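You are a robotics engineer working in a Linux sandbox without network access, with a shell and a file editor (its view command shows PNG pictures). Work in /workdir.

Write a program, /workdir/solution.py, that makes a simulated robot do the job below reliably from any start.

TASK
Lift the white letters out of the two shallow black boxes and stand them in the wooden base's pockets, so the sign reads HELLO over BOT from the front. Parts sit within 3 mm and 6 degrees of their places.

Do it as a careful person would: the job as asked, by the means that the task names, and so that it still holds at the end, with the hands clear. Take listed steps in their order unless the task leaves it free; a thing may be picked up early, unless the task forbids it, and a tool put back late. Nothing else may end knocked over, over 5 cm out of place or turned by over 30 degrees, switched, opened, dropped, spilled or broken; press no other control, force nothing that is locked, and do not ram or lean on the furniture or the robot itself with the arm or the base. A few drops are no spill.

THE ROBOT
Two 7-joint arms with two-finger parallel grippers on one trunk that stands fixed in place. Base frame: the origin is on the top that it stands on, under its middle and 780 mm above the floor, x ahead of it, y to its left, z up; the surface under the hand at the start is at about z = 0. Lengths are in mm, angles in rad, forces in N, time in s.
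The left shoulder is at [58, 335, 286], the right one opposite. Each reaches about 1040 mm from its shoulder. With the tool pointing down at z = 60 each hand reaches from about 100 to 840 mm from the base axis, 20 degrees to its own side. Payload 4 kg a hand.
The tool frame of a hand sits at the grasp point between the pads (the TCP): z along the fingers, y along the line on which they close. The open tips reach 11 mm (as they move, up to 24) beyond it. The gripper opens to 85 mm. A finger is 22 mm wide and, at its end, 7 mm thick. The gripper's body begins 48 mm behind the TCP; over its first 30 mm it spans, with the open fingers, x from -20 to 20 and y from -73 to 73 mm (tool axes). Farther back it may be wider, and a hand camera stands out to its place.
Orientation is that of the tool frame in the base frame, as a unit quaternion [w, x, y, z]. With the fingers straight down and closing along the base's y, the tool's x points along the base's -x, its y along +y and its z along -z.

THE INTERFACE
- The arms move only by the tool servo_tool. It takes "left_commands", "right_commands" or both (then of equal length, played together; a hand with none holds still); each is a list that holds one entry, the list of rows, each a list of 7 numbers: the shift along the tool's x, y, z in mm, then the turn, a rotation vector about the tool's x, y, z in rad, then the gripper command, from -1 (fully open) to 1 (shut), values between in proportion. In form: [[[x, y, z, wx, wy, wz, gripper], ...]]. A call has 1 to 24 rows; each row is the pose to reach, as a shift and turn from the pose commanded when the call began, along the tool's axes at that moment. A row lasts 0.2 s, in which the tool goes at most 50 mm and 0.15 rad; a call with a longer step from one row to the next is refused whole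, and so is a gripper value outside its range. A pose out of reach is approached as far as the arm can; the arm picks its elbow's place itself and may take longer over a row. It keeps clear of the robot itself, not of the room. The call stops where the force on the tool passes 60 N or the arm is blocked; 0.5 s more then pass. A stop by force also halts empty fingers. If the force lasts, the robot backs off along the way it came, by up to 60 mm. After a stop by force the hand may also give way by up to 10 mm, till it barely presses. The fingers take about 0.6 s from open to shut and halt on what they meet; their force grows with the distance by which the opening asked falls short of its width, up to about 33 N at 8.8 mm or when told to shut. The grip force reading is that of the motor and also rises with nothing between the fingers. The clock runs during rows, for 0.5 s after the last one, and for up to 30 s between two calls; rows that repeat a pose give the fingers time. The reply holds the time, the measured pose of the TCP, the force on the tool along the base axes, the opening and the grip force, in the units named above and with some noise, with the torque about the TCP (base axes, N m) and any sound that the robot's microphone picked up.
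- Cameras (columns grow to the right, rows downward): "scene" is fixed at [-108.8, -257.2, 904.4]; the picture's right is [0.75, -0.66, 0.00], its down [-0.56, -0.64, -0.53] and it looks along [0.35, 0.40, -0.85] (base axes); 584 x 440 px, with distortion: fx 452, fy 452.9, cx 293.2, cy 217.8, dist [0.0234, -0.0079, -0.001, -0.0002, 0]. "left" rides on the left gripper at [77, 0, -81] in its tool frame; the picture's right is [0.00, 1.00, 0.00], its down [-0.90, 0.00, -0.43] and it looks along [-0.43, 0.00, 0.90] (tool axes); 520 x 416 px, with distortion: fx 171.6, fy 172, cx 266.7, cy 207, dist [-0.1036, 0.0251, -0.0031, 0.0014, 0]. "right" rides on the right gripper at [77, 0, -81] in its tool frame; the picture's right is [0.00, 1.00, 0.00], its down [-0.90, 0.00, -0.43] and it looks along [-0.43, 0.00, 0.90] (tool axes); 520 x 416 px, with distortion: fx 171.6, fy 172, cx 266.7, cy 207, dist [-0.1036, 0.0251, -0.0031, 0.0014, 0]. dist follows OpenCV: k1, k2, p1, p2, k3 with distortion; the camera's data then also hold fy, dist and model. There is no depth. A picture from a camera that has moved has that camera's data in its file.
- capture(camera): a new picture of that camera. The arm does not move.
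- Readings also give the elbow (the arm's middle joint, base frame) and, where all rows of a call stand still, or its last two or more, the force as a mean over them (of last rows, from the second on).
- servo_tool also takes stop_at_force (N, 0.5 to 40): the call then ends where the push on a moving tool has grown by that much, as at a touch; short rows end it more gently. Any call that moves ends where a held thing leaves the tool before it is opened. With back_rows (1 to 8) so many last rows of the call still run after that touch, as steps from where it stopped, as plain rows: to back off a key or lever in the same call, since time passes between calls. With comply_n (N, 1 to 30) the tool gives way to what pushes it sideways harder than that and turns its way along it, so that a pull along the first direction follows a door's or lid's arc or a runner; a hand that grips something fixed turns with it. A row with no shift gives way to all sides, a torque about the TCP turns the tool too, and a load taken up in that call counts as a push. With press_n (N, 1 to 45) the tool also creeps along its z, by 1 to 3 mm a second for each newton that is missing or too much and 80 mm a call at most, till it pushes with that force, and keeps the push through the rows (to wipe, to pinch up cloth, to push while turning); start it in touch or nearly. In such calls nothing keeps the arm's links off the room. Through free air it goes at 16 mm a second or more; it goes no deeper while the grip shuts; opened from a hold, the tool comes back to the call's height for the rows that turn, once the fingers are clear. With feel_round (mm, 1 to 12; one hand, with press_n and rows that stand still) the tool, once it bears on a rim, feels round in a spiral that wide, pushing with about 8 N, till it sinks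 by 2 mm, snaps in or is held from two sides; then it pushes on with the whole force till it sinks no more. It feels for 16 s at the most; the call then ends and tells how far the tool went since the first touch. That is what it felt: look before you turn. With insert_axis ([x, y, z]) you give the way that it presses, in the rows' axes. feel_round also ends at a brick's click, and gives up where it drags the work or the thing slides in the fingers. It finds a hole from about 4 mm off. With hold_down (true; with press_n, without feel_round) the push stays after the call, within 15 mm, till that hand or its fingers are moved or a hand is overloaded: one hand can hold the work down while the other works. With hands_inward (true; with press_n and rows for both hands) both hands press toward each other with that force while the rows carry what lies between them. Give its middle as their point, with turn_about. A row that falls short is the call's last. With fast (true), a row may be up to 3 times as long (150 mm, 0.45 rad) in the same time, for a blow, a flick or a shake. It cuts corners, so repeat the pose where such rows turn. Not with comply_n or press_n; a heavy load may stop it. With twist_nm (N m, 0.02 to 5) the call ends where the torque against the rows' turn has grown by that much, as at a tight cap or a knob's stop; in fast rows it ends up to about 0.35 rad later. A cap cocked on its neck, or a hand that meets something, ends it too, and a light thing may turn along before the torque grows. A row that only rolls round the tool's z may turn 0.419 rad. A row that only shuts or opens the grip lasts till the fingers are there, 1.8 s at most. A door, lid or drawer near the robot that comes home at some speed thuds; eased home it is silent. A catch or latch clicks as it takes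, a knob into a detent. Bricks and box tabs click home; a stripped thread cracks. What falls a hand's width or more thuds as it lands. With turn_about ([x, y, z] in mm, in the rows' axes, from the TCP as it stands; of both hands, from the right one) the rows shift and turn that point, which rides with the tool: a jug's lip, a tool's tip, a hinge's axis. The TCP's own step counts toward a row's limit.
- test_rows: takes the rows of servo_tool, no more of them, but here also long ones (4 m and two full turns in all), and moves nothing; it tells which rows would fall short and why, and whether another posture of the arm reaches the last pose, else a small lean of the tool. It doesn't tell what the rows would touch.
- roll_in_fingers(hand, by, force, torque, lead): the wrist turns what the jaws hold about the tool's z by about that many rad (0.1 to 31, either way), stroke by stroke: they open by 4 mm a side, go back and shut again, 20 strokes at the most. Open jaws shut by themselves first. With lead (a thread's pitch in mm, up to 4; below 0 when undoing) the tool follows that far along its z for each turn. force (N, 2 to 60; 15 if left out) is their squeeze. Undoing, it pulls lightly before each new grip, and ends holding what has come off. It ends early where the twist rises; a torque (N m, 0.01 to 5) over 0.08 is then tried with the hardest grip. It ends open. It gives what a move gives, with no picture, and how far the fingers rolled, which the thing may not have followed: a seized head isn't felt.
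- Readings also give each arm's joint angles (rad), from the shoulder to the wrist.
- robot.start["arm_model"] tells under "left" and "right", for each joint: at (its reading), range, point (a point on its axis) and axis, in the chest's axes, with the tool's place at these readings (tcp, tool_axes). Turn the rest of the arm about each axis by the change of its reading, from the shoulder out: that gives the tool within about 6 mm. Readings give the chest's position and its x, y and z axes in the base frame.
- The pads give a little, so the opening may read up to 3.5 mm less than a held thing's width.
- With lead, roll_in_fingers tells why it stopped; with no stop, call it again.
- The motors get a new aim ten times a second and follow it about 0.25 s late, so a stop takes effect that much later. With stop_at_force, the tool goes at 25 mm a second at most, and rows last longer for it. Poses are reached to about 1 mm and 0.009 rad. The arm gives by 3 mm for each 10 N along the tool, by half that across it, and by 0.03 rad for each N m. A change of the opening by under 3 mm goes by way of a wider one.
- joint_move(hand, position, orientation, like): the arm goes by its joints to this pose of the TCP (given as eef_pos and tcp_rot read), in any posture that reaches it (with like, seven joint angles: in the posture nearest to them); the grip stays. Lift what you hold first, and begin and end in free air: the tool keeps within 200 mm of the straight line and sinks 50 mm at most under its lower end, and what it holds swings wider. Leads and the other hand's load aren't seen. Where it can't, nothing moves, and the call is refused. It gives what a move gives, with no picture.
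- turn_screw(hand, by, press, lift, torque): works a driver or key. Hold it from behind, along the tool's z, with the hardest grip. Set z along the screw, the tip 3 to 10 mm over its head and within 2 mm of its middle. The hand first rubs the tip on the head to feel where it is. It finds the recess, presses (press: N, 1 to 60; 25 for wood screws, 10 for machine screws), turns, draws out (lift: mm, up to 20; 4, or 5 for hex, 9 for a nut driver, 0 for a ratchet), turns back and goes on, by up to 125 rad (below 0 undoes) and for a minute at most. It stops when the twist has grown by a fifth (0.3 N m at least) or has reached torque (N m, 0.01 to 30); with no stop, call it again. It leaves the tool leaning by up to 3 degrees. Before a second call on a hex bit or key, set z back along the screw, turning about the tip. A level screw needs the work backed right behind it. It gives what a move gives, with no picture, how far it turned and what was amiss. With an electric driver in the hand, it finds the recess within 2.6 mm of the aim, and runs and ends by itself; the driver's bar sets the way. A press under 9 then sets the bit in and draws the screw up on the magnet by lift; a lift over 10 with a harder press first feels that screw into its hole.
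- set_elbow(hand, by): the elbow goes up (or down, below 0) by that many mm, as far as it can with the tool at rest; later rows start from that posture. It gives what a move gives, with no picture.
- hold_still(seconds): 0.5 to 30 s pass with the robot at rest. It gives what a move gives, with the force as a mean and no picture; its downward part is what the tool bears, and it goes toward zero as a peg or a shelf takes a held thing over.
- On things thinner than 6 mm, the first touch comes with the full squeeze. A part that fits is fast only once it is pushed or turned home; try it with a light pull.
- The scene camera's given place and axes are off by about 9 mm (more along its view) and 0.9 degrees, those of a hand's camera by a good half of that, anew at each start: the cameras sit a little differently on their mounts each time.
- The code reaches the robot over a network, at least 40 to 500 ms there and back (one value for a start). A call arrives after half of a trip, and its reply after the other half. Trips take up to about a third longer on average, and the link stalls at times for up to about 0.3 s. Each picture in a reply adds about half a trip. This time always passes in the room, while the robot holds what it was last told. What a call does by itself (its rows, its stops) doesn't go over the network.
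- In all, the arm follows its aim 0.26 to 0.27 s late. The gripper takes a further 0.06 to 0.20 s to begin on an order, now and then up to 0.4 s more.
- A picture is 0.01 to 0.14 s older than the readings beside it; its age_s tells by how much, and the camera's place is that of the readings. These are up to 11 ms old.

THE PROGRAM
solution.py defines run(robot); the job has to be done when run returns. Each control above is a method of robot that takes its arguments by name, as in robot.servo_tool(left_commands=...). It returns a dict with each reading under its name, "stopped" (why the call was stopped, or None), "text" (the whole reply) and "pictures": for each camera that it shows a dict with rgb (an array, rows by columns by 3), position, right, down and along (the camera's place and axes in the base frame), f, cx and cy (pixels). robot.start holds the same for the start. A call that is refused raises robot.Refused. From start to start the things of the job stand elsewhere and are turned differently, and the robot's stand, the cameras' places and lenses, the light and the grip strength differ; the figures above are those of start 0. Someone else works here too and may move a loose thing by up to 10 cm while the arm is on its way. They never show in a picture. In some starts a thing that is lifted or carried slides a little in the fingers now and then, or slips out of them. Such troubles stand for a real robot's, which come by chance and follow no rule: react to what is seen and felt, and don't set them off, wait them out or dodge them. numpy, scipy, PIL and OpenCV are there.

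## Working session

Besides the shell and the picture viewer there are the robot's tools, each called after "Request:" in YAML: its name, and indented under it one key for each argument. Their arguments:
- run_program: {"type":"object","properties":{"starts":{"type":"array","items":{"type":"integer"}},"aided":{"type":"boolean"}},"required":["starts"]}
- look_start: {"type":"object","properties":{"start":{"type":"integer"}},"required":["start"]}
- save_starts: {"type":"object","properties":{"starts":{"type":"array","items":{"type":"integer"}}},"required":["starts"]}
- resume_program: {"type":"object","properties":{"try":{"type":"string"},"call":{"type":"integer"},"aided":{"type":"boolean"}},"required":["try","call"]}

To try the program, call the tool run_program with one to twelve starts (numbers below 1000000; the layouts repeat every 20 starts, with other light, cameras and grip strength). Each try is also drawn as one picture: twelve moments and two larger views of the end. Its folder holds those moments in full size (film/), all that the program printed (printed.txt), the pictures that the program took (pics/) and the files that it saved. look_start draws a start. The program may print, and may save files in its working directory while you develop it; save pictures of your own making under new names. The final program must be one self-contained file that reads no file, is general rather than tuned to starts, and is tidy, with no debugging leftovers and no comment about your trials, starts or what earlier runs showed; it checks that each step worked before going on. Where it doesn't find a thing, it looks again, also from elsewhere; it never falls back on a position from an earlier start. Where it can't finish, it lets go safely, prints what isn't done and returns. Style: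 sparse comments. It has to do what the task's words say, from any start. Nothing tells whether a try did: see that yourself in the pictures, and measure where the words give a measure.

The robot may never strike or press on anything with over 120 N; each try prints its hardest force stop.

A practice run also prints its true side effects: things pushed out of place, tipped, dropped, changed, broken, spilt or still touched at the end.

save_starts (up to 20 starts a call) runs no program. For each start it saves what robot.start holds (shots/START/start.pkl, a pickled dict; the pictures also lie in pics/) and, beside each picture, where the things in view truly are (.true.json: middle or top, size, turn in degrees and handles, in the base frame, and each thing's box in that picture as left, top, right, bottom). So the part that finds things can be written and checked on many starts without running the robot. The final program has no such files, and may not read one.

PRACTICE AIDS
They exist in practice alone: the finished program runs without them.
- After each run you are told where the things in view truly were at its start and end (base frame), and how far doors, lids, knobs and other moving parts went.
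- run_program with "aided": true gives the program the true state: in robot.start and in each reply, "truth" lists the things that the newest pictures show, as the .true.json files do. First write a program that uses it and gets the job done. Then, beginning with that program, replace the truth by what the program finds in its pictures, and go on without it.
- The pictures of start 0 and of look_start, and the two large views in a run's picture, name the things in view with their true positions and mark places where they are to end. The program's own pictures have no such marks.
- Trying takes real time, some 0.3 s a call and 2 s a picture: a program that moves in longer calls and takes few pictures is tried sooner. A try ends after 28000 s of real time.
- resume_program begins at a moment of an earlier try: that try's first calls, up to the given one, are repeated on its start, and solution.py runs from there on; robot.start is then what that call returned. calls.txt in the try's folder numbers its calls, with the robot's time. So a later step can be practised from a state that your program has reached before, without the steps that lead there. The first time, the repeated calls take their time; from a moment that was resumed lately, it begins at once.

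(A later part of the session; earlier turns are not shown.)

```bash
cd /workdir && cat src/c_vision.py src/c_search.py
```

```text
# ---------------------------------------------------------------- pictures

FOCAL, CENTRE, SIZE = 215.0, np.array([325.0, 265.0]), (650, 400)
DIRECTIONS = 8
CAMERA_IN_TOOL = np.array([77.0, 0.0, -81.0])

# How far a fit may shift (mm) and turn (degrees) a thing, along and about x, y and z.
FIXED_HEIGHT = (15, 15, 0.01, 0.01, 0.01, 10)
RESTING = (10, 10, 1.0, 0.6, 0.6, 10)
FREE = (10, 10, 10, 10, 10, 10)
NEARBY = (3, 3, 2, 3, 3, 3)
IN_FINGERS = (8, 0.7, 12, 1.0, 8, 1.0)


def sample(image, spots):
    flat = np.float32(spots).reshape(-1, spots.shape[-2], 2)
    return cv2.remap(image, flat, None, cv2.INTER_LINEAR).reshape(spots.shape[:-1] + image.shape[2:])


class View:
    """A hand camera's picture, undistorted, with its gradients of brightness and of wood colour."""

    def __init__(self, arm, picture):
        self.arm, self.tool, self.opening = arm, arm.pose, arm.width
        u, _, v = np.linalg.svd(np.array([picture["right"], picture["down"], picture["along"]], float).T)
        self.nominal = frame(u @ v, picture["position"])
        lens = np.array([[picture["f"], 0, picture["cx"]], [0, picture["fy"], picture["cy"]], [0, 0, 1]])
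        pinhole = np.array([[FOCAL, 0, CENTRE[0]], [0, FOCAL, CENTRE[1]], [0, 0, 1]])
        maps = cv2.initUndistortRectifyMap(lens, np.array(picture["dist"]), None, pinhole, SIZE, cv2.CV_32FC1)
        rgb = cv2.remap(np.float32(picture["rgb"]), *maps, cv2.INTER_CUBIC, borderMode=cv2.BORDER_REPLICATE)
        rgb = cv2.GaussianBlur(rgb, (0, 0), 0.8).clip(0)
        self.grey = rgb.mean(axis=2)
        cast = np.median((rgb[:260, :, 0] + 5) / (rgb[:260, :, 2] + 5)).clip(0.8, 1.25)
        self.wood = rgb[..., 0] - cast * rgb[..., 2]
        self.white = rgb.min(axis=2) / np.percentile(rgb.min(axis=2), 99.7)
        self.gradient = np.dstack([cv2.Scharr(channel, cv2.CV_32F, dx, 1 - dx) / 32
                                   for channel in (self.grey, np.float32(0.7) * self.wood) for dx in (1, 0)])
        self._gaps = None

    @property
    def pose(self):
        return self.nominal @ frame(rot(self.arm.mount[3:]), self.arm.mount[:3])

    def project(self, points):
        local = apply(inverse(self.pose), points)
        return FOCAL * local[..., :2] / np.maximum(local[..., 2:], 1) + CENTRE

    def slopes(self, points):
        """Derivative of the pixel by the point, [n, 2, 3]."""
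        pose = self.pose
        local = apply(inverse(pose), points)
        depth = np.maximum(local[:, 2], 1)[:, None, None]
        return FOCAL / depth * (pose[:3, :2].T - local[:, :2, None] / depth * pose[:3, 2])

    def shows(self, points):
        """Which points lie in the picture and not behind the hand."""
        pixels = self.project(points)
        shown = np.all((pixels > 8) & (pixels < np.subtract(SIZE, 8)), axis=-1)
        shown &= (points - self.pose[:3, 3]) @ self.pose[:3, 2] > 20
        eye = apply(inverse(self.tool), self.pose[:3, 3])
        rays = apply(inverse(self.tool), points) - eye
        for plane in (12, -12):
            passing = eye + rays * np.minimum((eye[0] - plane) / np.maximum(-rays[..., :1], 1e-3), 1)
            beside = np.abs(passing[..., 1]) > self.opening / 2 + 1.5
            shown &= ~((passing[..., 0] < 13) & (passing[..., 2] < 27) & (beside | (passing[..., 2] < -38)))
        return shown

    @property
    def gaps(self):
        """For each direction, every pixel's distance to the nearest edge of that direction."""
        if self._gaps is None:
            g = self.gradient
            g = np.where((np.hypot(g[..., 0], g[..., 1]) > np.hypot(g[..., 2], g[..., 3]))[..., None],
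                         g[..., :2], g[..., 2:])
            scaled = np.int16(g * (4000 / (self.grey + 40))[..., None])
            edges = cv2.Canny(scaled[..., 0].copy(), scaled[..., 1].copy(), 70, 130, L2gradient=True) > 0
            angle = np.arctan2(g[..., 1], g[..., 0])
            self._gaps = np.array([
                cv2.distanceTransform(np.uint8(~edges | (np.abs(np.sin(angle - k * np.pi / DIRECTIONS)) > 0.37)),
                                      cv2.DIST_L2, 5) for k in range(DIRECTIONS)]).clip(0, 50)
        return self._gaps


def expected_edges(shape, pose, view, others=()):
    """The shape's edge samples in this view: points, pixels, unit normals, pixel slopes and lengths in pixels."""
    eye = view.pose[:3, 3]
    index = shape.facing(apply(inverse(pose), eye))
    points = apply(pose, shape.points[index])
    shown = view.shows(points)
    for other in others:
        near = np.flatnonzero(shown & (np.linalg.norm(points - other.place, axis=1) < other.shape.radius + 90))
        if len(near):
            into = inverse(other.pose)
            shown[near] = ~other.shape.hides(apply(into, points[near]), apply(into, eye))
            if shape is BASE:
                shown[near] &= other.distance(points[near]) > 4
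    index, points = index[shown], points[shown]
    slopes = view.slopes(points)
    spans = np.einsum("nij,nj->ni", slopes, shape.spans[index] @ pose[:3, :3].T)
    normals = unit(spans[:, ::-1] * [1, -1])
    outward = np.einsum("nij,nj->ni", slopes, shape.second[index] @ pose[:3, :3].T)
    normals *= np.where((normals * outward).sum(axis=1) < 0, -1, 1)[:, None]
    return points, view.project(points), normals, slopes, np.linalg.norm(spans, axis=1)


def matched_edges(thing, view, reach, others):
    """Per edge sample: point, pixel shift per mm, offset of the edge found, its clarity (0 to 1) and length."""
    points, pixels, normals, slopes, lengths = expected_edges(thing.shape, thing.pose, view, others)
    if not len(points):
        return points, points, lengths, lengths, lengths
    steps = np.arange(-reach - 1, reach + 1.01, 0.5)
    spots = pixels[:, None] + normals[:, None] * steps[:, None]
    gradient = sample(view.gradient, spots).reshape(*spots.shape[:2], 2, 2)
    across = np.einsum("nsci,ni->nsc", gradient, normals)
    along = np.einsum("nsci,ni->nsc", gradient, normals[:, ::-1] * [1, -1])
    if thing.shape.tone is None:
        across, along = np.linalg.norm(across, axis=2), np.linalg.norm(along, axis=2)
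    else:
        across, along = -across @ thing.shape.tone, np.abs(along @ thing.shape.tone)
    strength = np.maximum(across - 1.2 * along, 0) / (sample(view.grey, spots) + 40)
    before, middle, after = across[:, :-2], across[:, 1:-1], across[:, 2:]
    clarity = ((middle >= before) & (middle > after)) * (strength ** 2 / (strength ** 2 + 0.02 ** 2))[:, 1:-1]
    offsets = steps[1:-1] + 0.25 * (before - after) / np.minimum(before - 2 * middle + after, -1e-6)
    best = np.arange(len(points)), np.argmax(clarity * (1 + np.sqrt(strength[:, 1:-1]))
                                             / (1 + (steps[1:-1] / reach) ** 2), axis=1)
    return points, np.einsum("ni,nij->nj", normals, slopes), offsets[best].clip(-99, 99), clarity[best], lengths


def robust_solve(rows, offsets, weights, tolerance, spread, so_far):
    step = np.zeros(len(spread))
    for _ in range(4):
        trust = weights / (1 + ((offsets - rows @ step) / tolerance) ** 2)
        step = np.linalg.solve(rows.T @ (rows * trust[:, None]) + np.diag(spread ** -2.0),
                               rows.T @ (trust * offsets) - so_far / spread ** 2)
    return step


def in_radians(spread):
    return np.r_[spread[:3], np.radians(spread[3:])]


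def nudged(pose, twist, axes=np.eye(3)):
    return frame(rot(axes @ twist[3:]) @ pose[:3, :3], pose[:3, 3] + axes @ twist[:3])


def rate(thing, views, others=()):
    """Sets the thing's match (the share of its edges that show) and score (edge length found less missing)."""
    found = total = 0.0
    for view in views:
        _, _, offsets, clarity, lengths = matched_edges(thing, view, 2, others)
        found += (lengths * clarity / (1 + (offsets / 1.2) ** 4)).sum()
        total += lengths.sum()
    thing.seen, thing.match, thing.score = total, found / (total + 1), found - 0.45 * total
    return thing


def refine(thing, views, spread, others=(), reaches=(4, 3, 2, 2), axes=np.eye(3)):
    """A copy of the thing, moved so that its edges lie on those in the views."""
    thing, so_far = Thing(thing.shape, thing.pose, thing.kind), np.zeros(6)
    for reach in reaches:
        points, shifts, offsets, clarity, lengths = map(
            np.concatenate, zip(*[matched_edges(thing, view, reach, others) for view in views]))
        rows = np.c_[shifts @ axes, np.cross(points - thing.place, shifts) @ axes]
        step = robust_solve(rows, offsets, clarity * lengths / 4, reach / 3, in_radians(spread), so_far)
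        thing.pose, so_far = nudged(thing.pose, step, axes), so_far + step
    return rate(thing, views, others)


def calibrate(base, views):
    """Fits the base's pose together with how each hand camera sits on its mount."""
    arms = list(dict.fromkeys(view.arm for view in views))
    spread = np.concatenate([in_radians(FIXED_HEIGHT)] + [in_radians((5, 5, 10, 0.6, 0.6, 0.6))] * len(arms))
    for reach in (14, 12, 9, 6, 4, 3, 2, 2):
        parts = []
        for view in views:
            points, shifts, offsets, clarity, lengths = matched_edges(base, view, reach, ())
            axes, eye, first = view.pose[:3, :3], view.pose[:3, 3], 6 + 6 * arms.index(view.arm)
            rows = np.zeros((len(points), len(spread)))
            rows[:, :6] = np.c_[shifts, np.cross(points - base.place, shifts)]
            rows[:, first:first + 6] = -np.c_[shifts @ axes, np.cross(points - eye, shifts) @ axes]
            parts.append((rows, offsets, clarity * lengths / 4))
        step = robust_solve(*map(np.concatenate, zip(*parts)), reach / 3, spread,
                            np.concatenate([np.zeros(6)] + [arm.mount for arm in arms]))
        base.pose = nudged(base.pose, step[:6])
        for arm, change in zip(arms, step[6:].reshape(-1, 6)):
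            arm.mount = arm.mount + change
    return rate(base, views)


def grid(radius, step, height=0.0):
    across = np.arange(-(radius // step), radius // step + 1) * step
    up = np.arange(-(height // step), height // step + 1) * step
    shifts = np.array(list(itertools.product(across, across, up)), float)
    return shifts[np.hypot(shifts[:, 0], shifts[:, 1]) <= radius]


def sweep(shape, poses, shifts, views, blur, keep, differ=(8, 17)):
    """Tries every pose at every shift; gives the best few that differ from each other."""
    scores = np.zeros((len(poses), len(shifts)))
    for view in views:
        nearness = (1 / (1 + (view.gaps / np.float32(blur)) ** 2) - np.float32(0.45)).ravel()
        for row, pose in zip(scores, poses):
            _, pixels, normals, slopes, lengths = (part[::2] for part in expected_edges(shape, pose, view))
            spots = np.int32(np.float32(slopes) @ np.float32(shifts.T) + np.float32(pixels[..., None] + 0.5))
            direction = np.int32(np.round(np.arctan2(normals[:, 1], normals[:, 0]) * DIRECTIONS / np.pi)) % DIRECTIONS
            row += np.float32(lengths) @ nearness[(direction[:, None] * SIZE[1] + spots[:, 1].clip(0, SIZE[1] - 1))
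                                                  * SIZE[0] + spots[:, 0].clip(0, SIZE[0] - 1)]
    best = []
    for i in np.argsort(-scores.max(axis=1))[:12 * keep]:
        pose = shifted(poses[i], shifts[scores[i].argmax()])
        if len(best) < keep and not any(close(pose, other, *differ) for other in best):
            best.append(pose)
    return best


# ---------------------------------------------------------------- finding things

def from_above(views, shade, centre, radius, z, step):
    """Level grid points round the centre, and their shade in each view (nan where it doesn't show them)."""
    across = np.arange(-radius, radius + 1, step)
    points = np.dstack([*np.meshgrid(centre[0] + across, centre[1] + across), np.full((len(across),) * 2, z)])
    return points, np.array([np.where(view.shows(points), sample(np.float32(shade(view)), view.project(points)), np.nan)
                             for view in views])


def peaks(points, values, least, gap, count):
    points, values, found = points.reshape(-1, 3), values.ravel().copy(), []
    while len(found) < count and values.max() > least:
        found.append(points[values.argmax()])
        values[np.linalg.norm(points - found[-1], axis=1) < gap] = -np.inf
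    return found


def best_fit(shape, starts, views, spread, others=(), kind=None, reaches=(4, 3, 2, 2)):
    return max((refine(Thing(shape, pose, kind), views, spread, others, reaches) for pose in starts),
               key=lambda thing: thing.score)


def find_base(views):
    points, shades = from_above(views, lambda view: view.wood > 0.28 * view.grey + 15, (350, 0), 450, 50, 5)
    share = cv2.blur(np.nan_to_num(shades).max(axis=0), (61, 25)[::-1])
    fits = []
    for spot in peaks(points, share, 0.2, 120, 3):
        poses = [frame(rz(yaw), (*spot[:2], 0)) for yaw in range(0, 360, 3)]
        starts = sweep(BASE, poses, grid(70, 5), views, 5, 4)
        fits.append(best_fit(BASE, starts, views, FIXED_HEIGHT, reaches=(12, 9, 6, 4, 3)))
    return max(fits, key=lambda thing: thing.match, default=None)


def box_spots(views, base):
    """The middles of the two black patches with white in them that lie nearest the base's ends."""
    black = from_above(views, lambda view: view.grey < 0.6 * np.median(view.grey[:260]), base.place, 560, 60, 5)[1]
    points, white = from_above(views, lambda view: view.white > 0.7, base.place, 560, 60, 5)
    black, white = (cv2.blur(np.nan_to_num(shades).transpose(1, 2, 0), (33, 33)) for shades in (black, white))
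    share = (black + np.minimum(white, 0.35) - 3 * np.maximum(0.06 - white, 0)).reshape(*points.shape[:2], -1)
    near = (np.linalg.norm(points[..., :2] - base.place[:2], axis=2) < 450) & (base.distance(points) > 70)
    return peaks(points, share.max(axis=2) * near, 0.45, 260, 2)


def find_box(views, spot):
    for radius in (80, 24):
        poses = [frame(rz(yaw), (*spot[:2], 0)) for yaw in range(0, 180, 3)]
        starts = sweep(BOX, poses, grid(radius, 4), views, 3, 5)
        box = best_fit(BOX, starts + [pose @ frame(rz(90)) for pose in starts], views, FIXED_HEIGHT,
                       reaches=(6, 4, 3, 2))
        spot = box.place
    return box


def white_spots(views, centre, radius, heights, known):
    """Points in free space round the centre, and how white they look in the views that no known letter blocks."""
    masked = {view: np.float32(view.white.clip(0, 0.8) / 0.8) for view in views}
    for view, letter in itertools.product(views, [thing for thing in known if thing.kind]):
        corners = apply(letter.pose, 1.05 * letter.shape.corners)
        if view.shows(corners).any():
            cv2.fillConvexPoly(masked[view], cv2.convexHull(np.int32(view.project(corners).clip(-999, 1999))), np.nan)
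    points, values = [], []
    for z in heights:
        level, shades = from_above(views, masked.get, centre, radius, z, 3)
        white = np.nan_to_num(shades, nan=1).min(axis=0) * (np.isfinite(shades).sum(axis=0) >= min(2, len(views)))
        for thing in known:
            white[thing.distance(level) < 3] = 0
        points.append(level)
        values.append(cv2.blur(white, (5, 5)) * (span(level, centre) < radius))
    return np.array(points), np.array(values)


def fit_resting(kind, rest, spot, views, others):
    shape = LETTERS[kind]
    poses = [shape.resting(rz(yaw) @ rest, spot) for yaw in range(0, 360, 6)]
    return best_fit(shape, sweep(shape, poses, grid(33, 3), views, 2, 4), views, RESTING, others, kind)


def fit_leaning(kind, spot, views, others):
    shape = LETTERS[kind]
    leans = shape.distinct([rx(a) @ ry(b) for a in sorted(range(-84, 85, 12), key=abs) for b in range(0, 360, 3)], 13)
    poses = [frame(rz(yaw) @ lean, spot) for lean in leans for yaw in range(0, 360, 12)]
    starts = sweep(shape, poses, grid(24, 4, 20), views, 3, 30)
    return best_fit(shape, starts, views, FREE, others, kind, (6, 5, 4, 3, 2, 2))


def fit_at_seat(kind, seat_pose, views, others):
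    """Fits a letter that is in its pocket or caught on the pocket's rim, and tells whether it is in."""
    axes = seat_pose[:3, :3]
    caught = ([frame(ry(angle), (angle / 2, 0, 3)) for angle in (-8, 8)]
              + [frame(rx(angle), (0, -angle / 2.5, 3)) for angle in (-12, 12)])
    fits = [refine(Thing(LETTERS[kind], seat_pose @ start, kind), views, NEARBY, others, axes=axes)
            for start in [np.eye(4), *caught]]
    fit = max(fits, key=lambda thing: thing.score + 12 * (thing is fits[0]))
    error = inverse(seat_pose) @ fit.pose
    level = slant(-error[:3, 2]) < (10 if kind == "O" else 4.5)
    return fit, level and fit.match > 0.45 and np.hypot(*error[:2, 3]) < 5 and abs(error[2, 3]) < 2.6


def fit_in_hand(letter, view, others):
    """Fits a held letter, which may have slid down or turned between the pads."""
    axes = view.tool[:3, :3]
    round_rim = letter.kind == "O" and abs(letter.pose[:3, 1] @ axes[:, 1]) > 0.9
    spread = IN_FINGERS[:4] + (0.5 if round_rim else 8, 1.0)
    down = -axes[2] * [1, 0, 1]
    shifts = np.array([down * sink + np.cross(down, [0, aside, 0]) for sink in np.arange(-3, 40, 1.5)
                       for aside in np.arange(-12, 13, 1.5)]) @ axes.T
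    poses = [nudged(letter.pose, np.radians([0, 0, 0, 0, pitch, 0]), axes)
             for pitch in ([0] if round_rim else range(-24, 25, 2))]
    starts = [letter.pose] + [shifted(letter.pose, -UP * sink) for sink in range(4, 30, 4)]
    starts += sweep(letter.shape, poses, shifts, [view], 1.5, 8, differ=(3, 4))

    def merit(fit):
        moved = fit.place - letter.place
        return (fit.score / 500 - 0.004 * (np.linalg.norm(moved[:2]) + apart(fit.pose, letter.pose)[1])
                - 0.001 * abs(moved[2]) - 0.01 * max(moved[2] - 2, 0))

    return max((refine(Thing(letter.shape, pose, letter.kind), [view], spread, others, (3, 2, 2), axes)
                for pose in starts), key=merit)
```

```bash
cd /workdir && cat src/d_arm.py src/e_plan.py
```

```text
# ---------------------------------------------------------------- arms

OPEN, SHUT = 85.0, 0.0
TOOL_DOWN = np.diag([-1.0, 1.0, -1.0])


def pointing_down(camera_side, lean=0.0):
    """Tool rotation with its camera toward the given heading; a lean above 0 raises the camera."""
    return rz(camera_side + 180) @ TOOL_DOWN @ ry(lean)


def way_out(tool):
    """The steepest direction along the pads."""
    return unit(UP - tool[2, 1] * tool[:3, 1])


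@functools.lru_cache(None)
def hand_points(opening):
    """Points on the fingers, gripper, camera and wrist, in the tool's frame."""
    half = opening / 2
    tip = np.sqrt(57.15 ** 2 - (half - 4.9) ** 2) - 32
    finger = np.array([(20, 0, -48), (19, 13, -48), (11, half + 6, tip - 44), (11, half, tip - 37), (11, half, tip),
                       (11, half + 7.5, tip), (11, half + 8, tip - 18), (13, half + 14, tip - 30),
                       (14, half + 31, tip - 50), (20, 72, -76), (30, 45, -100)])
    outline = np.concatenate([np.linspace(a, b, int(np.linalg.norm(b - a) / 7) + 1, endpoint=False)
                              for a, b in zip(finger, finger[1:])])
    fingers = [outline * [across, side, 1] for across in (-1, -0.33, 0.33, 1) for side in (-1, 1)]
    wrist = [rz(angle) @ (radius, 0, z) for angle in range(0, 360, 30)
             for radius, z in ((40, -78), (42, -110), (50, -145), (50, -200), (60, -270), (60, -350))]
    camera = CAMERA_IN_TOOL + 22 * np.array(list(itertools.product((-1, 0, 1), repeat=3)))
    return np.concatenate([*fingers, wrist, camera])


class Arm:
    def __init__(self, robot, name):
        self.robot, self.name = robot, name
        self.side = 1 if name == "left" else -1
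        self.mount = np.zeros(6)
        self.opening = OPEN
        self.parked = False
        self._read_model(robot.start)
        self._note(robot.start)

    def _read_model(self, start):
        model = start["arm_model"][self.name]
        chest = frame(np.array(start["chest axes"]).T, start["chest position"])
        pose, points, axes = chest, [], []
        for point, axis, at in zip(np.array(model["point"]), unit(np.array(model["axis"])), model["at"]):
            points.append(apply(pose, point))
            axes.append(pose[:3, :3] @ axis)
            back = rot(-at * axis)
            pose = pose @ frame(back, point - back @ point)
        upright = pose @ frame(np.array(model["tool_axes"]).T, model["tcp"])
        self.shoulder = np.array([*points[0][:2], points[1][2]])
        self.lengths = np.diff([points[1][2], points[3][2], points[5][2], upright[2, 3]])
        self.signs = np.sign(np.array(axes)[:, 1] + np.array(axes)[:, 2])
        self.upright = upright[:3, :3]
        self.limits = np.array(model["range"])

    def _note(self, reply, asked=None):
        w, x, y, z = reply[self.name + "_tcp_rot"]
        self.pose = frame(Rotation.from_quat([x, y, z, w]).as_matrix(), reply[self.name + "_eef_pos"])
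        self.joints = np.array(reply[self.name + "_joint angles"])
        self.width = reply[self.name + "_gripper_width"]
        self.stopped = reply["stopped"]

        # Rows count from the commanded pose, round which the measured one scatters.
        self.commanded = self.pose
        if asked is not None and not self.stopped and apart(asked, self.pose)[0] < 3:
            error = np.r_[self.pose[:3, 3] - asked[:3, 3], turn_of(self.pose[:3, :3] @ asked[:3, :3].T)]
            self.commanded = nudged(asked, 0.25 * error)

    def posture(self, pose):
        """Joint angles with the elbow up, or None where the pose is not well within reach."""
        upper, fore, hand = self.lengths
        wrist = pose[:3, 3] - hand * pose[:3, 2] - self.shoulder
        cosine = (wrist @ wrist - upper ** 2 - fore ** 2) / (2 * upper * fore)
        if not np.cos(self.limits[3, 1] - 0.045) < cosine < np.cos(0.4):
            return None
        elbow = np.arccos(cosine)
        swing = np.arctan2(wrist[1], wrist[0])
        lift = np.arctan2(np.hypot(*wrist[:2]), wrist[2]) - np.arctan2(fore * np.sin(elbow), upper + fore * cosine)
        m = (rot(UP * swing) @ rot([0, lift + elbow, 0])).T @ pose[:3, :3] @ self.upright.T
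        joints = self.signs * [swing, lift, 0, elbow, np.arctan2(m[1, 2], m[0, 2]),
                               np.arccos(np.clip(m[2, 2], -1, 1)), np.arctan2(m[2, 1], -m[2, 0])]
        free = np.all(np.abs(joints[[0, 1, 4, 5, 6]]) < self.limits[[0, 1, 4, 5, 6], 1] - 0.12)
        return joints if free and joints[5] > 0.25 and abs(joints[4]) < 1.5 else None

    def _unwound_yaw(self, pose):
        joints = self.joints if pose is self.pose else self.posture(pose)
        if joints is None:
            near = heading(pose[:3, 3] - self.shoulder) - 90
        else:
            joints = joints * self.signs
            near = np.degrees(joints[0] + joints[2] + joints[4] * np.cos(joints[1] + joints[3]) - joints[6]) - 90
        return near + (heading(pose[:3, 1]) - near + 180) % 360 - 180

    def _line(self, start, goal, step):
        """Poses along a straight line; the tool turns the way that keeps the last joint within its range."""
        yaws = [self._unwound_yaw(pose) for pose in (start, goal)]
        leans = [rz(-yaw) @ pose[:3, :3] for yaw, pose in zip(yaws, (start, goal))]
        lean = turn_of(leans[0].T @ leans[1])
        shift = goal[:3, 3] - start[:3, 3]
        turn = np.radians(abs(yaws[1] - yaws[0])) + np.linalg.norm(lean)
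        count = max(1, int(np.ceil(1.25 * max(np.linalg.norm(shift) / step, turn / 0.135))))
        speed = np.minimum(1, np.minimum(np.arange(count) + 0.5, np.arange(count)[::-1] + 0.5) / (0.18 * count))
        return [frame(rz(yaws[0] + t * (yaws[1] - yaws[0])) @ leans[0] @ rot(t * lean), start[:3, 3] + t * shift)
                for t in np.cumsum(speed) / speed.sum()]

    def path(self, goals, step=38.0):
        return [pose for start, goal in zip([self.pose, *goals], goals) for pose in self._line(start, goal, step)]

    def _send(self, poses, **options):
        grip = float(np.clip(1 - 2 * self.opening / OPEN, -1, 1))
        steps = [inverse(self.commanded) @ pose for pose in poses]
        rows = [[*map(float, step[:3, 3]), *map(float, turn_of(step[:3, :3])), grip] for step in steps]
        try:
            reply = self.robot.servo_tool(**{self.name + "_commands": [rows]}, **options)
        except self.robot.Refused as refusal:
            raise Trouble(f"the {self.name} arm refused a move: {refusal}") from None
        self._note(reply, None if "press_n" in options else poses[-1])

    def _follow(self, goals, step, **options):
        """Runs along straight lines through the goals. False where it was stopped or fell short."""
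        poses = self.path(goals, step)
        while poses:
            part, poses = poses[:22], poses[22:]
            self._send(part + part[-1:], **options)
            if self.stopped or not close(self.pose, part[-1], 9, 3):
                return False
            poses = poses and self._line(self.pose, poses[0], step) + poses[1:]
        return True

    def move(self, *goals, step=38.0):
        if not self._follow(goals, step):
            raise Trouble(f"the {self.name} arm did not arrive ({self.stopped or 'out of reach'})")

    def creep(self, *goals):
        """Moves gently, and halts at the first touch."""
        self._follow(goals, 5.0, stop_at_force=6)

    def press_down(self, **options):
        self._send([self.commanded] * 5, press_n=10, insert_axis=(-self.pose[2, :3]).tolist(), **options)

    def grip(self, opening):
        self.opening = opening
        self._send([self.commanded] * 3)

    def swing(self, goal):
        """Goes to the pose by the joints, into the posture with the elbow up."""
        like = self.posture(goal)
        if like is None:
            return False
        x, y, z, w = Rotation.from_matrix(goal[:3, :3]).as_quat().tolist()
        try:
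            self._note(self.robot.joint_move(hand=self.name, position=goal[:3, 3].tolist(), orientation=[w, x, y, z],
                                             like=like.tolist()), goal)
        except self.robot.Refused:
            return False
        return not self.stopped and apart(self.pose, goal)[0] < 9

    def straighten(self):
        """Brings the elbow back up, after rising by as much as the tool dips on the way."""
        like = self.posture(self.pose)
        change = 0 if like is None else np.abs(like - self.joints).max()
        raised = shifted(self.pose, UP * min(55, 20 * change ** 2))
        if change > 0.8:
            self.move(raised)
        if change > 0.5:
            self.swing(raised)

    def view(self):
        return View(self, self.robot.capture(camera=self.name)["pictures"][self.name])

    def parking_way(self):
        """Poses that lead round the outside of the shoulder, clear of the work."""
        return [at_height(frame(pointing_down(self.side * camera), self.shoulder + rz(self.side * swing) @ [r, 0, 0]), z)
                for swing, r, z, camera in ((0, 200, 320, 0), (55, 180, 340, 10), (100, 200, 340, 100))]


# ---------------------------------------------------------------- planning

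APPROACH_GAP, RELEASE_GAP = 11, 7
REGRASP_COST = 40

Move = collections.namedtuple("Move", "arm letter grasp width goal")
Goal = collections.namedtuple("Goal", "pose seat cost")


@functools.lru_cache(None)
def grasps_of(kind, step=5, depths_each=3):
    """Tool poses in the letter's frame at which both pads bear on it, with their widths and costs."""
    shape, ticks = LETTERS[kind], np.arange(-32, 33)
    solid = shape.distance(np.stack(np.meshgrid(ticks, ticks, ticks, indexing="ij"), axis=-1)) <= 0
    asides, depths = np.arange(-24, 25, 2), np.arange(-42, 7, 4)
    pad_x, pad_z = np.meshgrid(np.linspace(-10, 10, 6), np.arange(-36, 21, 2))
    on_pad = [(pad_z >= -12 - slide) & (pad_z <= 20 - slide) for slide in (0, 12, 24)]
    found = []
    for axis, angle in itertools.product(range(3), range(0, 360, step)):
        closing, forward = np.eye(3)[axis], rot(np.radians(angle) * np.eye(3)[axis])[:, axis - 1]
        sideways = np.cross(closing, forward)
        x, z = asides[:, None, None] + pad_x, depths[:, None, None, None] + pad_z
        cells = np.int32(np.round(np.delete(sideways, axis) * x[..., None] + np.delete(forward, axis) * z[..., None]))
        cells = tuple(np.moveaxis(cells.clip(-32, 32) + 32, -1, 0))
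        faces = [np.where(np.moveaxis(solid, axis, -1), side * ticks, -99).max(axis=-1)[cells] for side in (1, -1)]
        reaches = [face[..., on_pad[0]].max(axis=-1) for face in faces]
        bears = np.all([(face > -99) & (np.abs(face - reach[..., None, None]) < 1.5)
                        for face, reach in zip(faces, reaches)], axis=0)
        shares = np.array([bears[..., part].mean(axis=-1) for part in on_pad])
        middle = (bears * x)[..., on_pad[0]].mean(axis=-1) / (shares[0] + 1e-9)
        costs = (12 * (1 - shares / 0.4).clip(0).sum(axis=0) + 0.5 * np.abs(middle - shape.weight_point @ sideways)
                 + np.where(shares[0] < 0.1, np.inf, 0 if axis == 1 else 10))
        for i, row in enumerate(costs):
            for _ in range(depths_each):
                j = row.argmin()
                if np.isfinite(row[j]):
                    centre = asides[j] * sideways + depths[i] * forward + (reaches[0] - reaches[1])[i, j] / 2 * closing
                    found += [(frame(np.c_[sideways, closing, forward] * [flip, flip, 1], centre),
                               reaches[0][i, j] + reaches[1][i, j], row[j]) for flip in (1, -1)]
                    row[max(0, j - 3):j + 4] = np.inf
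    return tuple(map(np.array, zip(*found)))


def lean_costs(grasps, pose, seat=None, steepest=73):
    """How awkward each grasp is for a letter at this pose. Into a seat it goes held by its faces."""
    lean = slant(grasps[:, :3, 2] @ pose[:3, :3].T)
    fits = lean < steepest if seat is None else (lean < 32) & (np.abs(grasps[:, 1, 1]) > 0.9)
    return np.where(fits, 0.3 * lean + (lean / 14) ** 2, np.inf)


class Scene:
    """What is known of the things on the table, and which moves fit between them."""

    def __init__(self, base, arms):
        self.base, self.arms = base, arms
        self.boxes, self.letters, self.failed_grasps = [], [], []
        self.into_backdrop = inverse(base.pose)

    def others(self, letter=None):
        return [self.base, *self.boxes, *(other for other in self.letters if other is not letter)]

    def seat_poses(self, seat):
        kind, place = SEATS[seat]
        return [self.base.pose @ frame(turn, place) for turn in LETTERS[kind].symmetries]

    def empty_seats(self):
        return sorted(set(range(len(SEATS))) - {letter.seat for letter in self.letters})

    def room(self, points):
        """Distance to the robot's own posts and to the zone behind the base, where the leaflet stands."""
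        local = apply(self.into_backdrop, points)
        posts = [(np.zeros(2), 65)] + [(arm.shoulder, 75) for arm in self.arms]
        return np.min([np.maximum(138 + 0.36 * local[..., 2] - local[..., 1], local[..., 2] - 275)]
                      + [span(points, spot) - radius for spot, radius in posts], axis=0)

    def clearance(self, points, without=None):
        gap = points[:, 2].min()
        for thing in self.others(without):
            near = points[np.linalg.norm(points - thing.place, axis=1) < thing.shape.radius + 15]
            gap = thing.distance(near).min(initial=gap)
        return gap

    def raised(self, tool, points, margin, within=np.inf, way=UP):
        """The tool pose, lifted till the points that it carries are above the base and the letters near it."""
        top = max([BASE_TOP] + [letter.heights().max() for letter in self.letters
                                if span(letter.place, tool[:3, 3]) < within])
        return shifted(tool, way / way[2] * max(0, top + margin - apply(tool, points)[:, 2].min()))

    def hover(self, tool, opening):
        return self.raised(tool, hand_points(opening), 16, 150, way_out(tool))

    def floors(self, place):
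        """The heights of the surfaces round this place."""
        probes = np.r_[place[:2], 0] + grid(26, 13)
        tops = [np.zeros(len(probes))] + [z * (self.base.distance(probes + UP * (z - 1)) < 0) for z in (24, BASE_TOP)]
        tops += [BOX_FLOOR * (box.distance(probes + UP * (BOX_FLOOR - 1)) < 0) for box in self.boxes]
        return np.unique(np.max(tops, axis=0))

    def strain(self, arm, tool, width, gap, letter, pose):
        """The cost of having the hand round the letter at this pose; infinite where it can't get there."""
        postures = []
        for rise in (0, 60, max(60, 215 - tool[2, 3])):
            postures.append(arm.posture(shifted(tool, UP * rise)))
            if postures[-1] is None:
                return np.inf
        hand = apply(tool, hand_points(width + gap))
        swept = np.concatenate([hand + rise * way_out(tool) for rise in (0, 8, 18, 30, 45, 65)])
        room = self.room(hand).min()
        if room < 0 or letter.shape.distance(apply(inverse(pose), swept)).min() < 2:
            return np.inf
        free = self.clearance(np.concatenate([swept, apply(tool, hand_points(width))]), letter)
        postures, failures = np.abs(postures), sum(close(tool, failed, 15, 20) for failed in self.failed_grasps)
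        return (np.inf if free < 1.5 else 3 * max(0, gap - 3 - free) + 0.5 * max(0, 25 - room) + 12 * failures
                + 8 * max(0, postures[:, 6].max() - 1.7) + 30 * max(0, 0.9 - postures[:, 3].min()))

    def has_space(self, letter, pose, margin):
        """Whether the letter can come down to this pose."""
        points = np.concatenate([apply(pose, letter.shape.points) + UP * rise for rise in (0, 25, 50)])
        return all(other.distance(points).min() > margin for other in self.letters if other is not letter)

    def admits(self, letter):
        """Whether a letter could be there without running into what is known."""
        points = apply(letter.pose, letter.shape.points)
        return self.clearance(points) > -10 and all(
            other.distance(points).min() > -5 and apart(other.pose, letter.pose)[0] > 26 for other in self.letters)

    def seat_goals(self, letter):
        """A back seat comes later than the one in front of it, which it would make hard to get at."""
        empty, goals = self.empty_seats(), []
        for seat in empty:
            x, y, _ = SEATS[seat][1]
            hampers = sum(np.interp(abs(SEATS[other][1][0] - x), (0, 70, 140), (150, 40, 8))
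                          for other in empty if SEATS[other][1][1] < y)
            if SEATS[seat][0] == letter.kind:
                goals += [Goal(pose, seat, hampers + 0.06 * span(pose[:3, 3], letter.place))
                          for pose in self.seat_poses(seat) if self.has_space(letter, pose, 3)]
        return goals

    def box_goals(self, letter, box, rests):
        """Poses at the box's freest spot."""
        spots = apply(box.pose, [(*spot, BOX_FLOOR) for spot in itertools.product((0, -38, 38), repeat=2)])
        spot = max(spots, key=lambda spot: min([110] + [span(spot, other.place) for other in self.letters
                                                       if other is not letter]) - 0.3 * span(spot, box.place))
        poses = [letter.shape.resting(rz(yaw) @ rest, spot) for rest in rests for yaw in range(0, 360, 30)]
        return [Goal(pose, None, 0.03 * span(spot, letter.place)) for pose in poses if self.has_space(letter, pose, 12)]

    def staging_goals(self, letter, box):
        """Poses in the box from which new grasps lead on to a seat, each with the cost of these moves."""
        arm = min(self.arms, key=lambda arm: span(box.place, arm.shoulder))
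        grasps, widths, costs = grasps_of(letter.kind, 10, 1)

        def efforts(goal):
            row = lean_costs(grasps, goal.pose, goal.seat, 68)
            for k in np.flatnonzero(row < np.inf):
                row[k] += self.strain(arm, goal.pose @ grasps[k], widths[k], APPROACH_GAP, letter, goal.pose)
            return row

        stages, seats = self.box_goals(letter, box, letter.shape.steady_rests), self.seat_goals(letter)
        if not stages or not seats:
            return []
        table = np.array([efforts(goal) for goal in stages])
        onward = np.min([efforts(goal) + goal.cost for goal in seats], axis=0)
        for _ in range(4):
            values = REGRASP_COST + (table + costs + onward).min(axis=1)
            onward = np.minimum(onward, (table + values[:, None]).min(axis=0))
        return [goal._replace(cost=goal.cost + value) for goal, value in zip(stages, values) if value < np.inf]

    def best_move(self, letter, goals, limit=np.inf, steepest=73):
        """The cheapest way to bring the letter to one of the goals with one grasp, and its cost."""
        grasps, widths, costs = grasps_of(letter.kind)
        costs = costs + lean_costs(grasps, letter.pose, steepest=steepest)
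        table = np.full((len(self.arms), len(goals), len(grasps)), np.inf)
        for j, goal in enumerate(goals):
            table[:, j] = costs + goal.cost + lean_costs(grasps, goal.pose, goal.seat)
        for part, arm in zip(table, self.arms):
            part += 12 * arm.parked + 0.08 * span(letter.place, arm.shoulder)

        @functools.lru_cache(None)
        def pick_strain(i, k):
            return self.strain(self.arms[i], letter.pose @ grasps[k], widths[k], APPROACH_GAP, letter, letter.pose)

        best, hopeful = None, np.argwhere(table < limit)
        for i, j, k in hopeful[np.argsort(table[table < limit])].tolist():
            if table[i, j, k] >= limit:
                break
            cost, pose = table[i, j, k] + pick_strain(i, k), goals[j].pose
            if cost < limit:
                cost += self.strain(self.arms[i], pose @ grasps[k], widths[k], RELEASE_GAP, letter, pose)
            if cost < limit:
                best, limit = Move(self.arms[i], letter, grasps[k], widths[k], goals[j]), cost
        return best, limit

    def plain_move(self, letters):
        """The best move that takes one of these letters straight to a seat."""
        best, limit = None, np.inf
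        for letter in letters:
            move, limit = self.best_move(letter, self.seat_goals(letter), limit, 50)
            best = move or best
        return best

    def staged_move(self, letters):
        """The first move of a way to a seat that may set a letter down in a box for a new grasp."""
        for letter in letters:
            for box in sorted(self.boxes, key=lambda box: span(box.place, letter.place)):
                if move := self.best_move(letter, self.seat_goals(letter) + self.staging_goals(letter, box))[0]:
                    return move
        return None

    def next_move(self):
        """Letters that lie on or at the base come first, before others hem them in."""
        loose = [letter for letter in self.letters if letter.seat is None]
        strays = [letter for letter in loose if self.base.distance(letter.place * [1, 1, 0]) < 60]
        return (self.plain_move(strays) or self.staged_move(strays) or self.plain_move(loose)
                or self.staged_move([letter for letter in loose if letter not in strays]))

    def route(self, arm, start, end, points):
        """Poses from start to end that keep the wrist within reach and the hand out of the forbidden zones."""
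        def detour(pose, radius, rise, upright):
            offset = pose[:3, 3] - arm.shoulder
            offset[:2] *= max(1, radius / np.linalg.norm(offset[:2]))
            rotation = pointing_down(heading(pose[:3, 1]) + 90) if upright else pose[:3, :3]
            return frame(rotation, arm.shoulder + offset + UP * rise)

        def faults(stops):
            return sum(arm.posture(pose) is None or self.room(apply(pose, points)).min() < 0
                       for pose in arm.path(stops))

        routes = [[start, end]] + [[start, detour(start, *way), detour(end, *way), end]
                                   for way in itertools.product((270, 350, 450), (0, 90), (False, True))]
        return routes[0] if not faults(routes[0]) else min(routes, key=faults)
```

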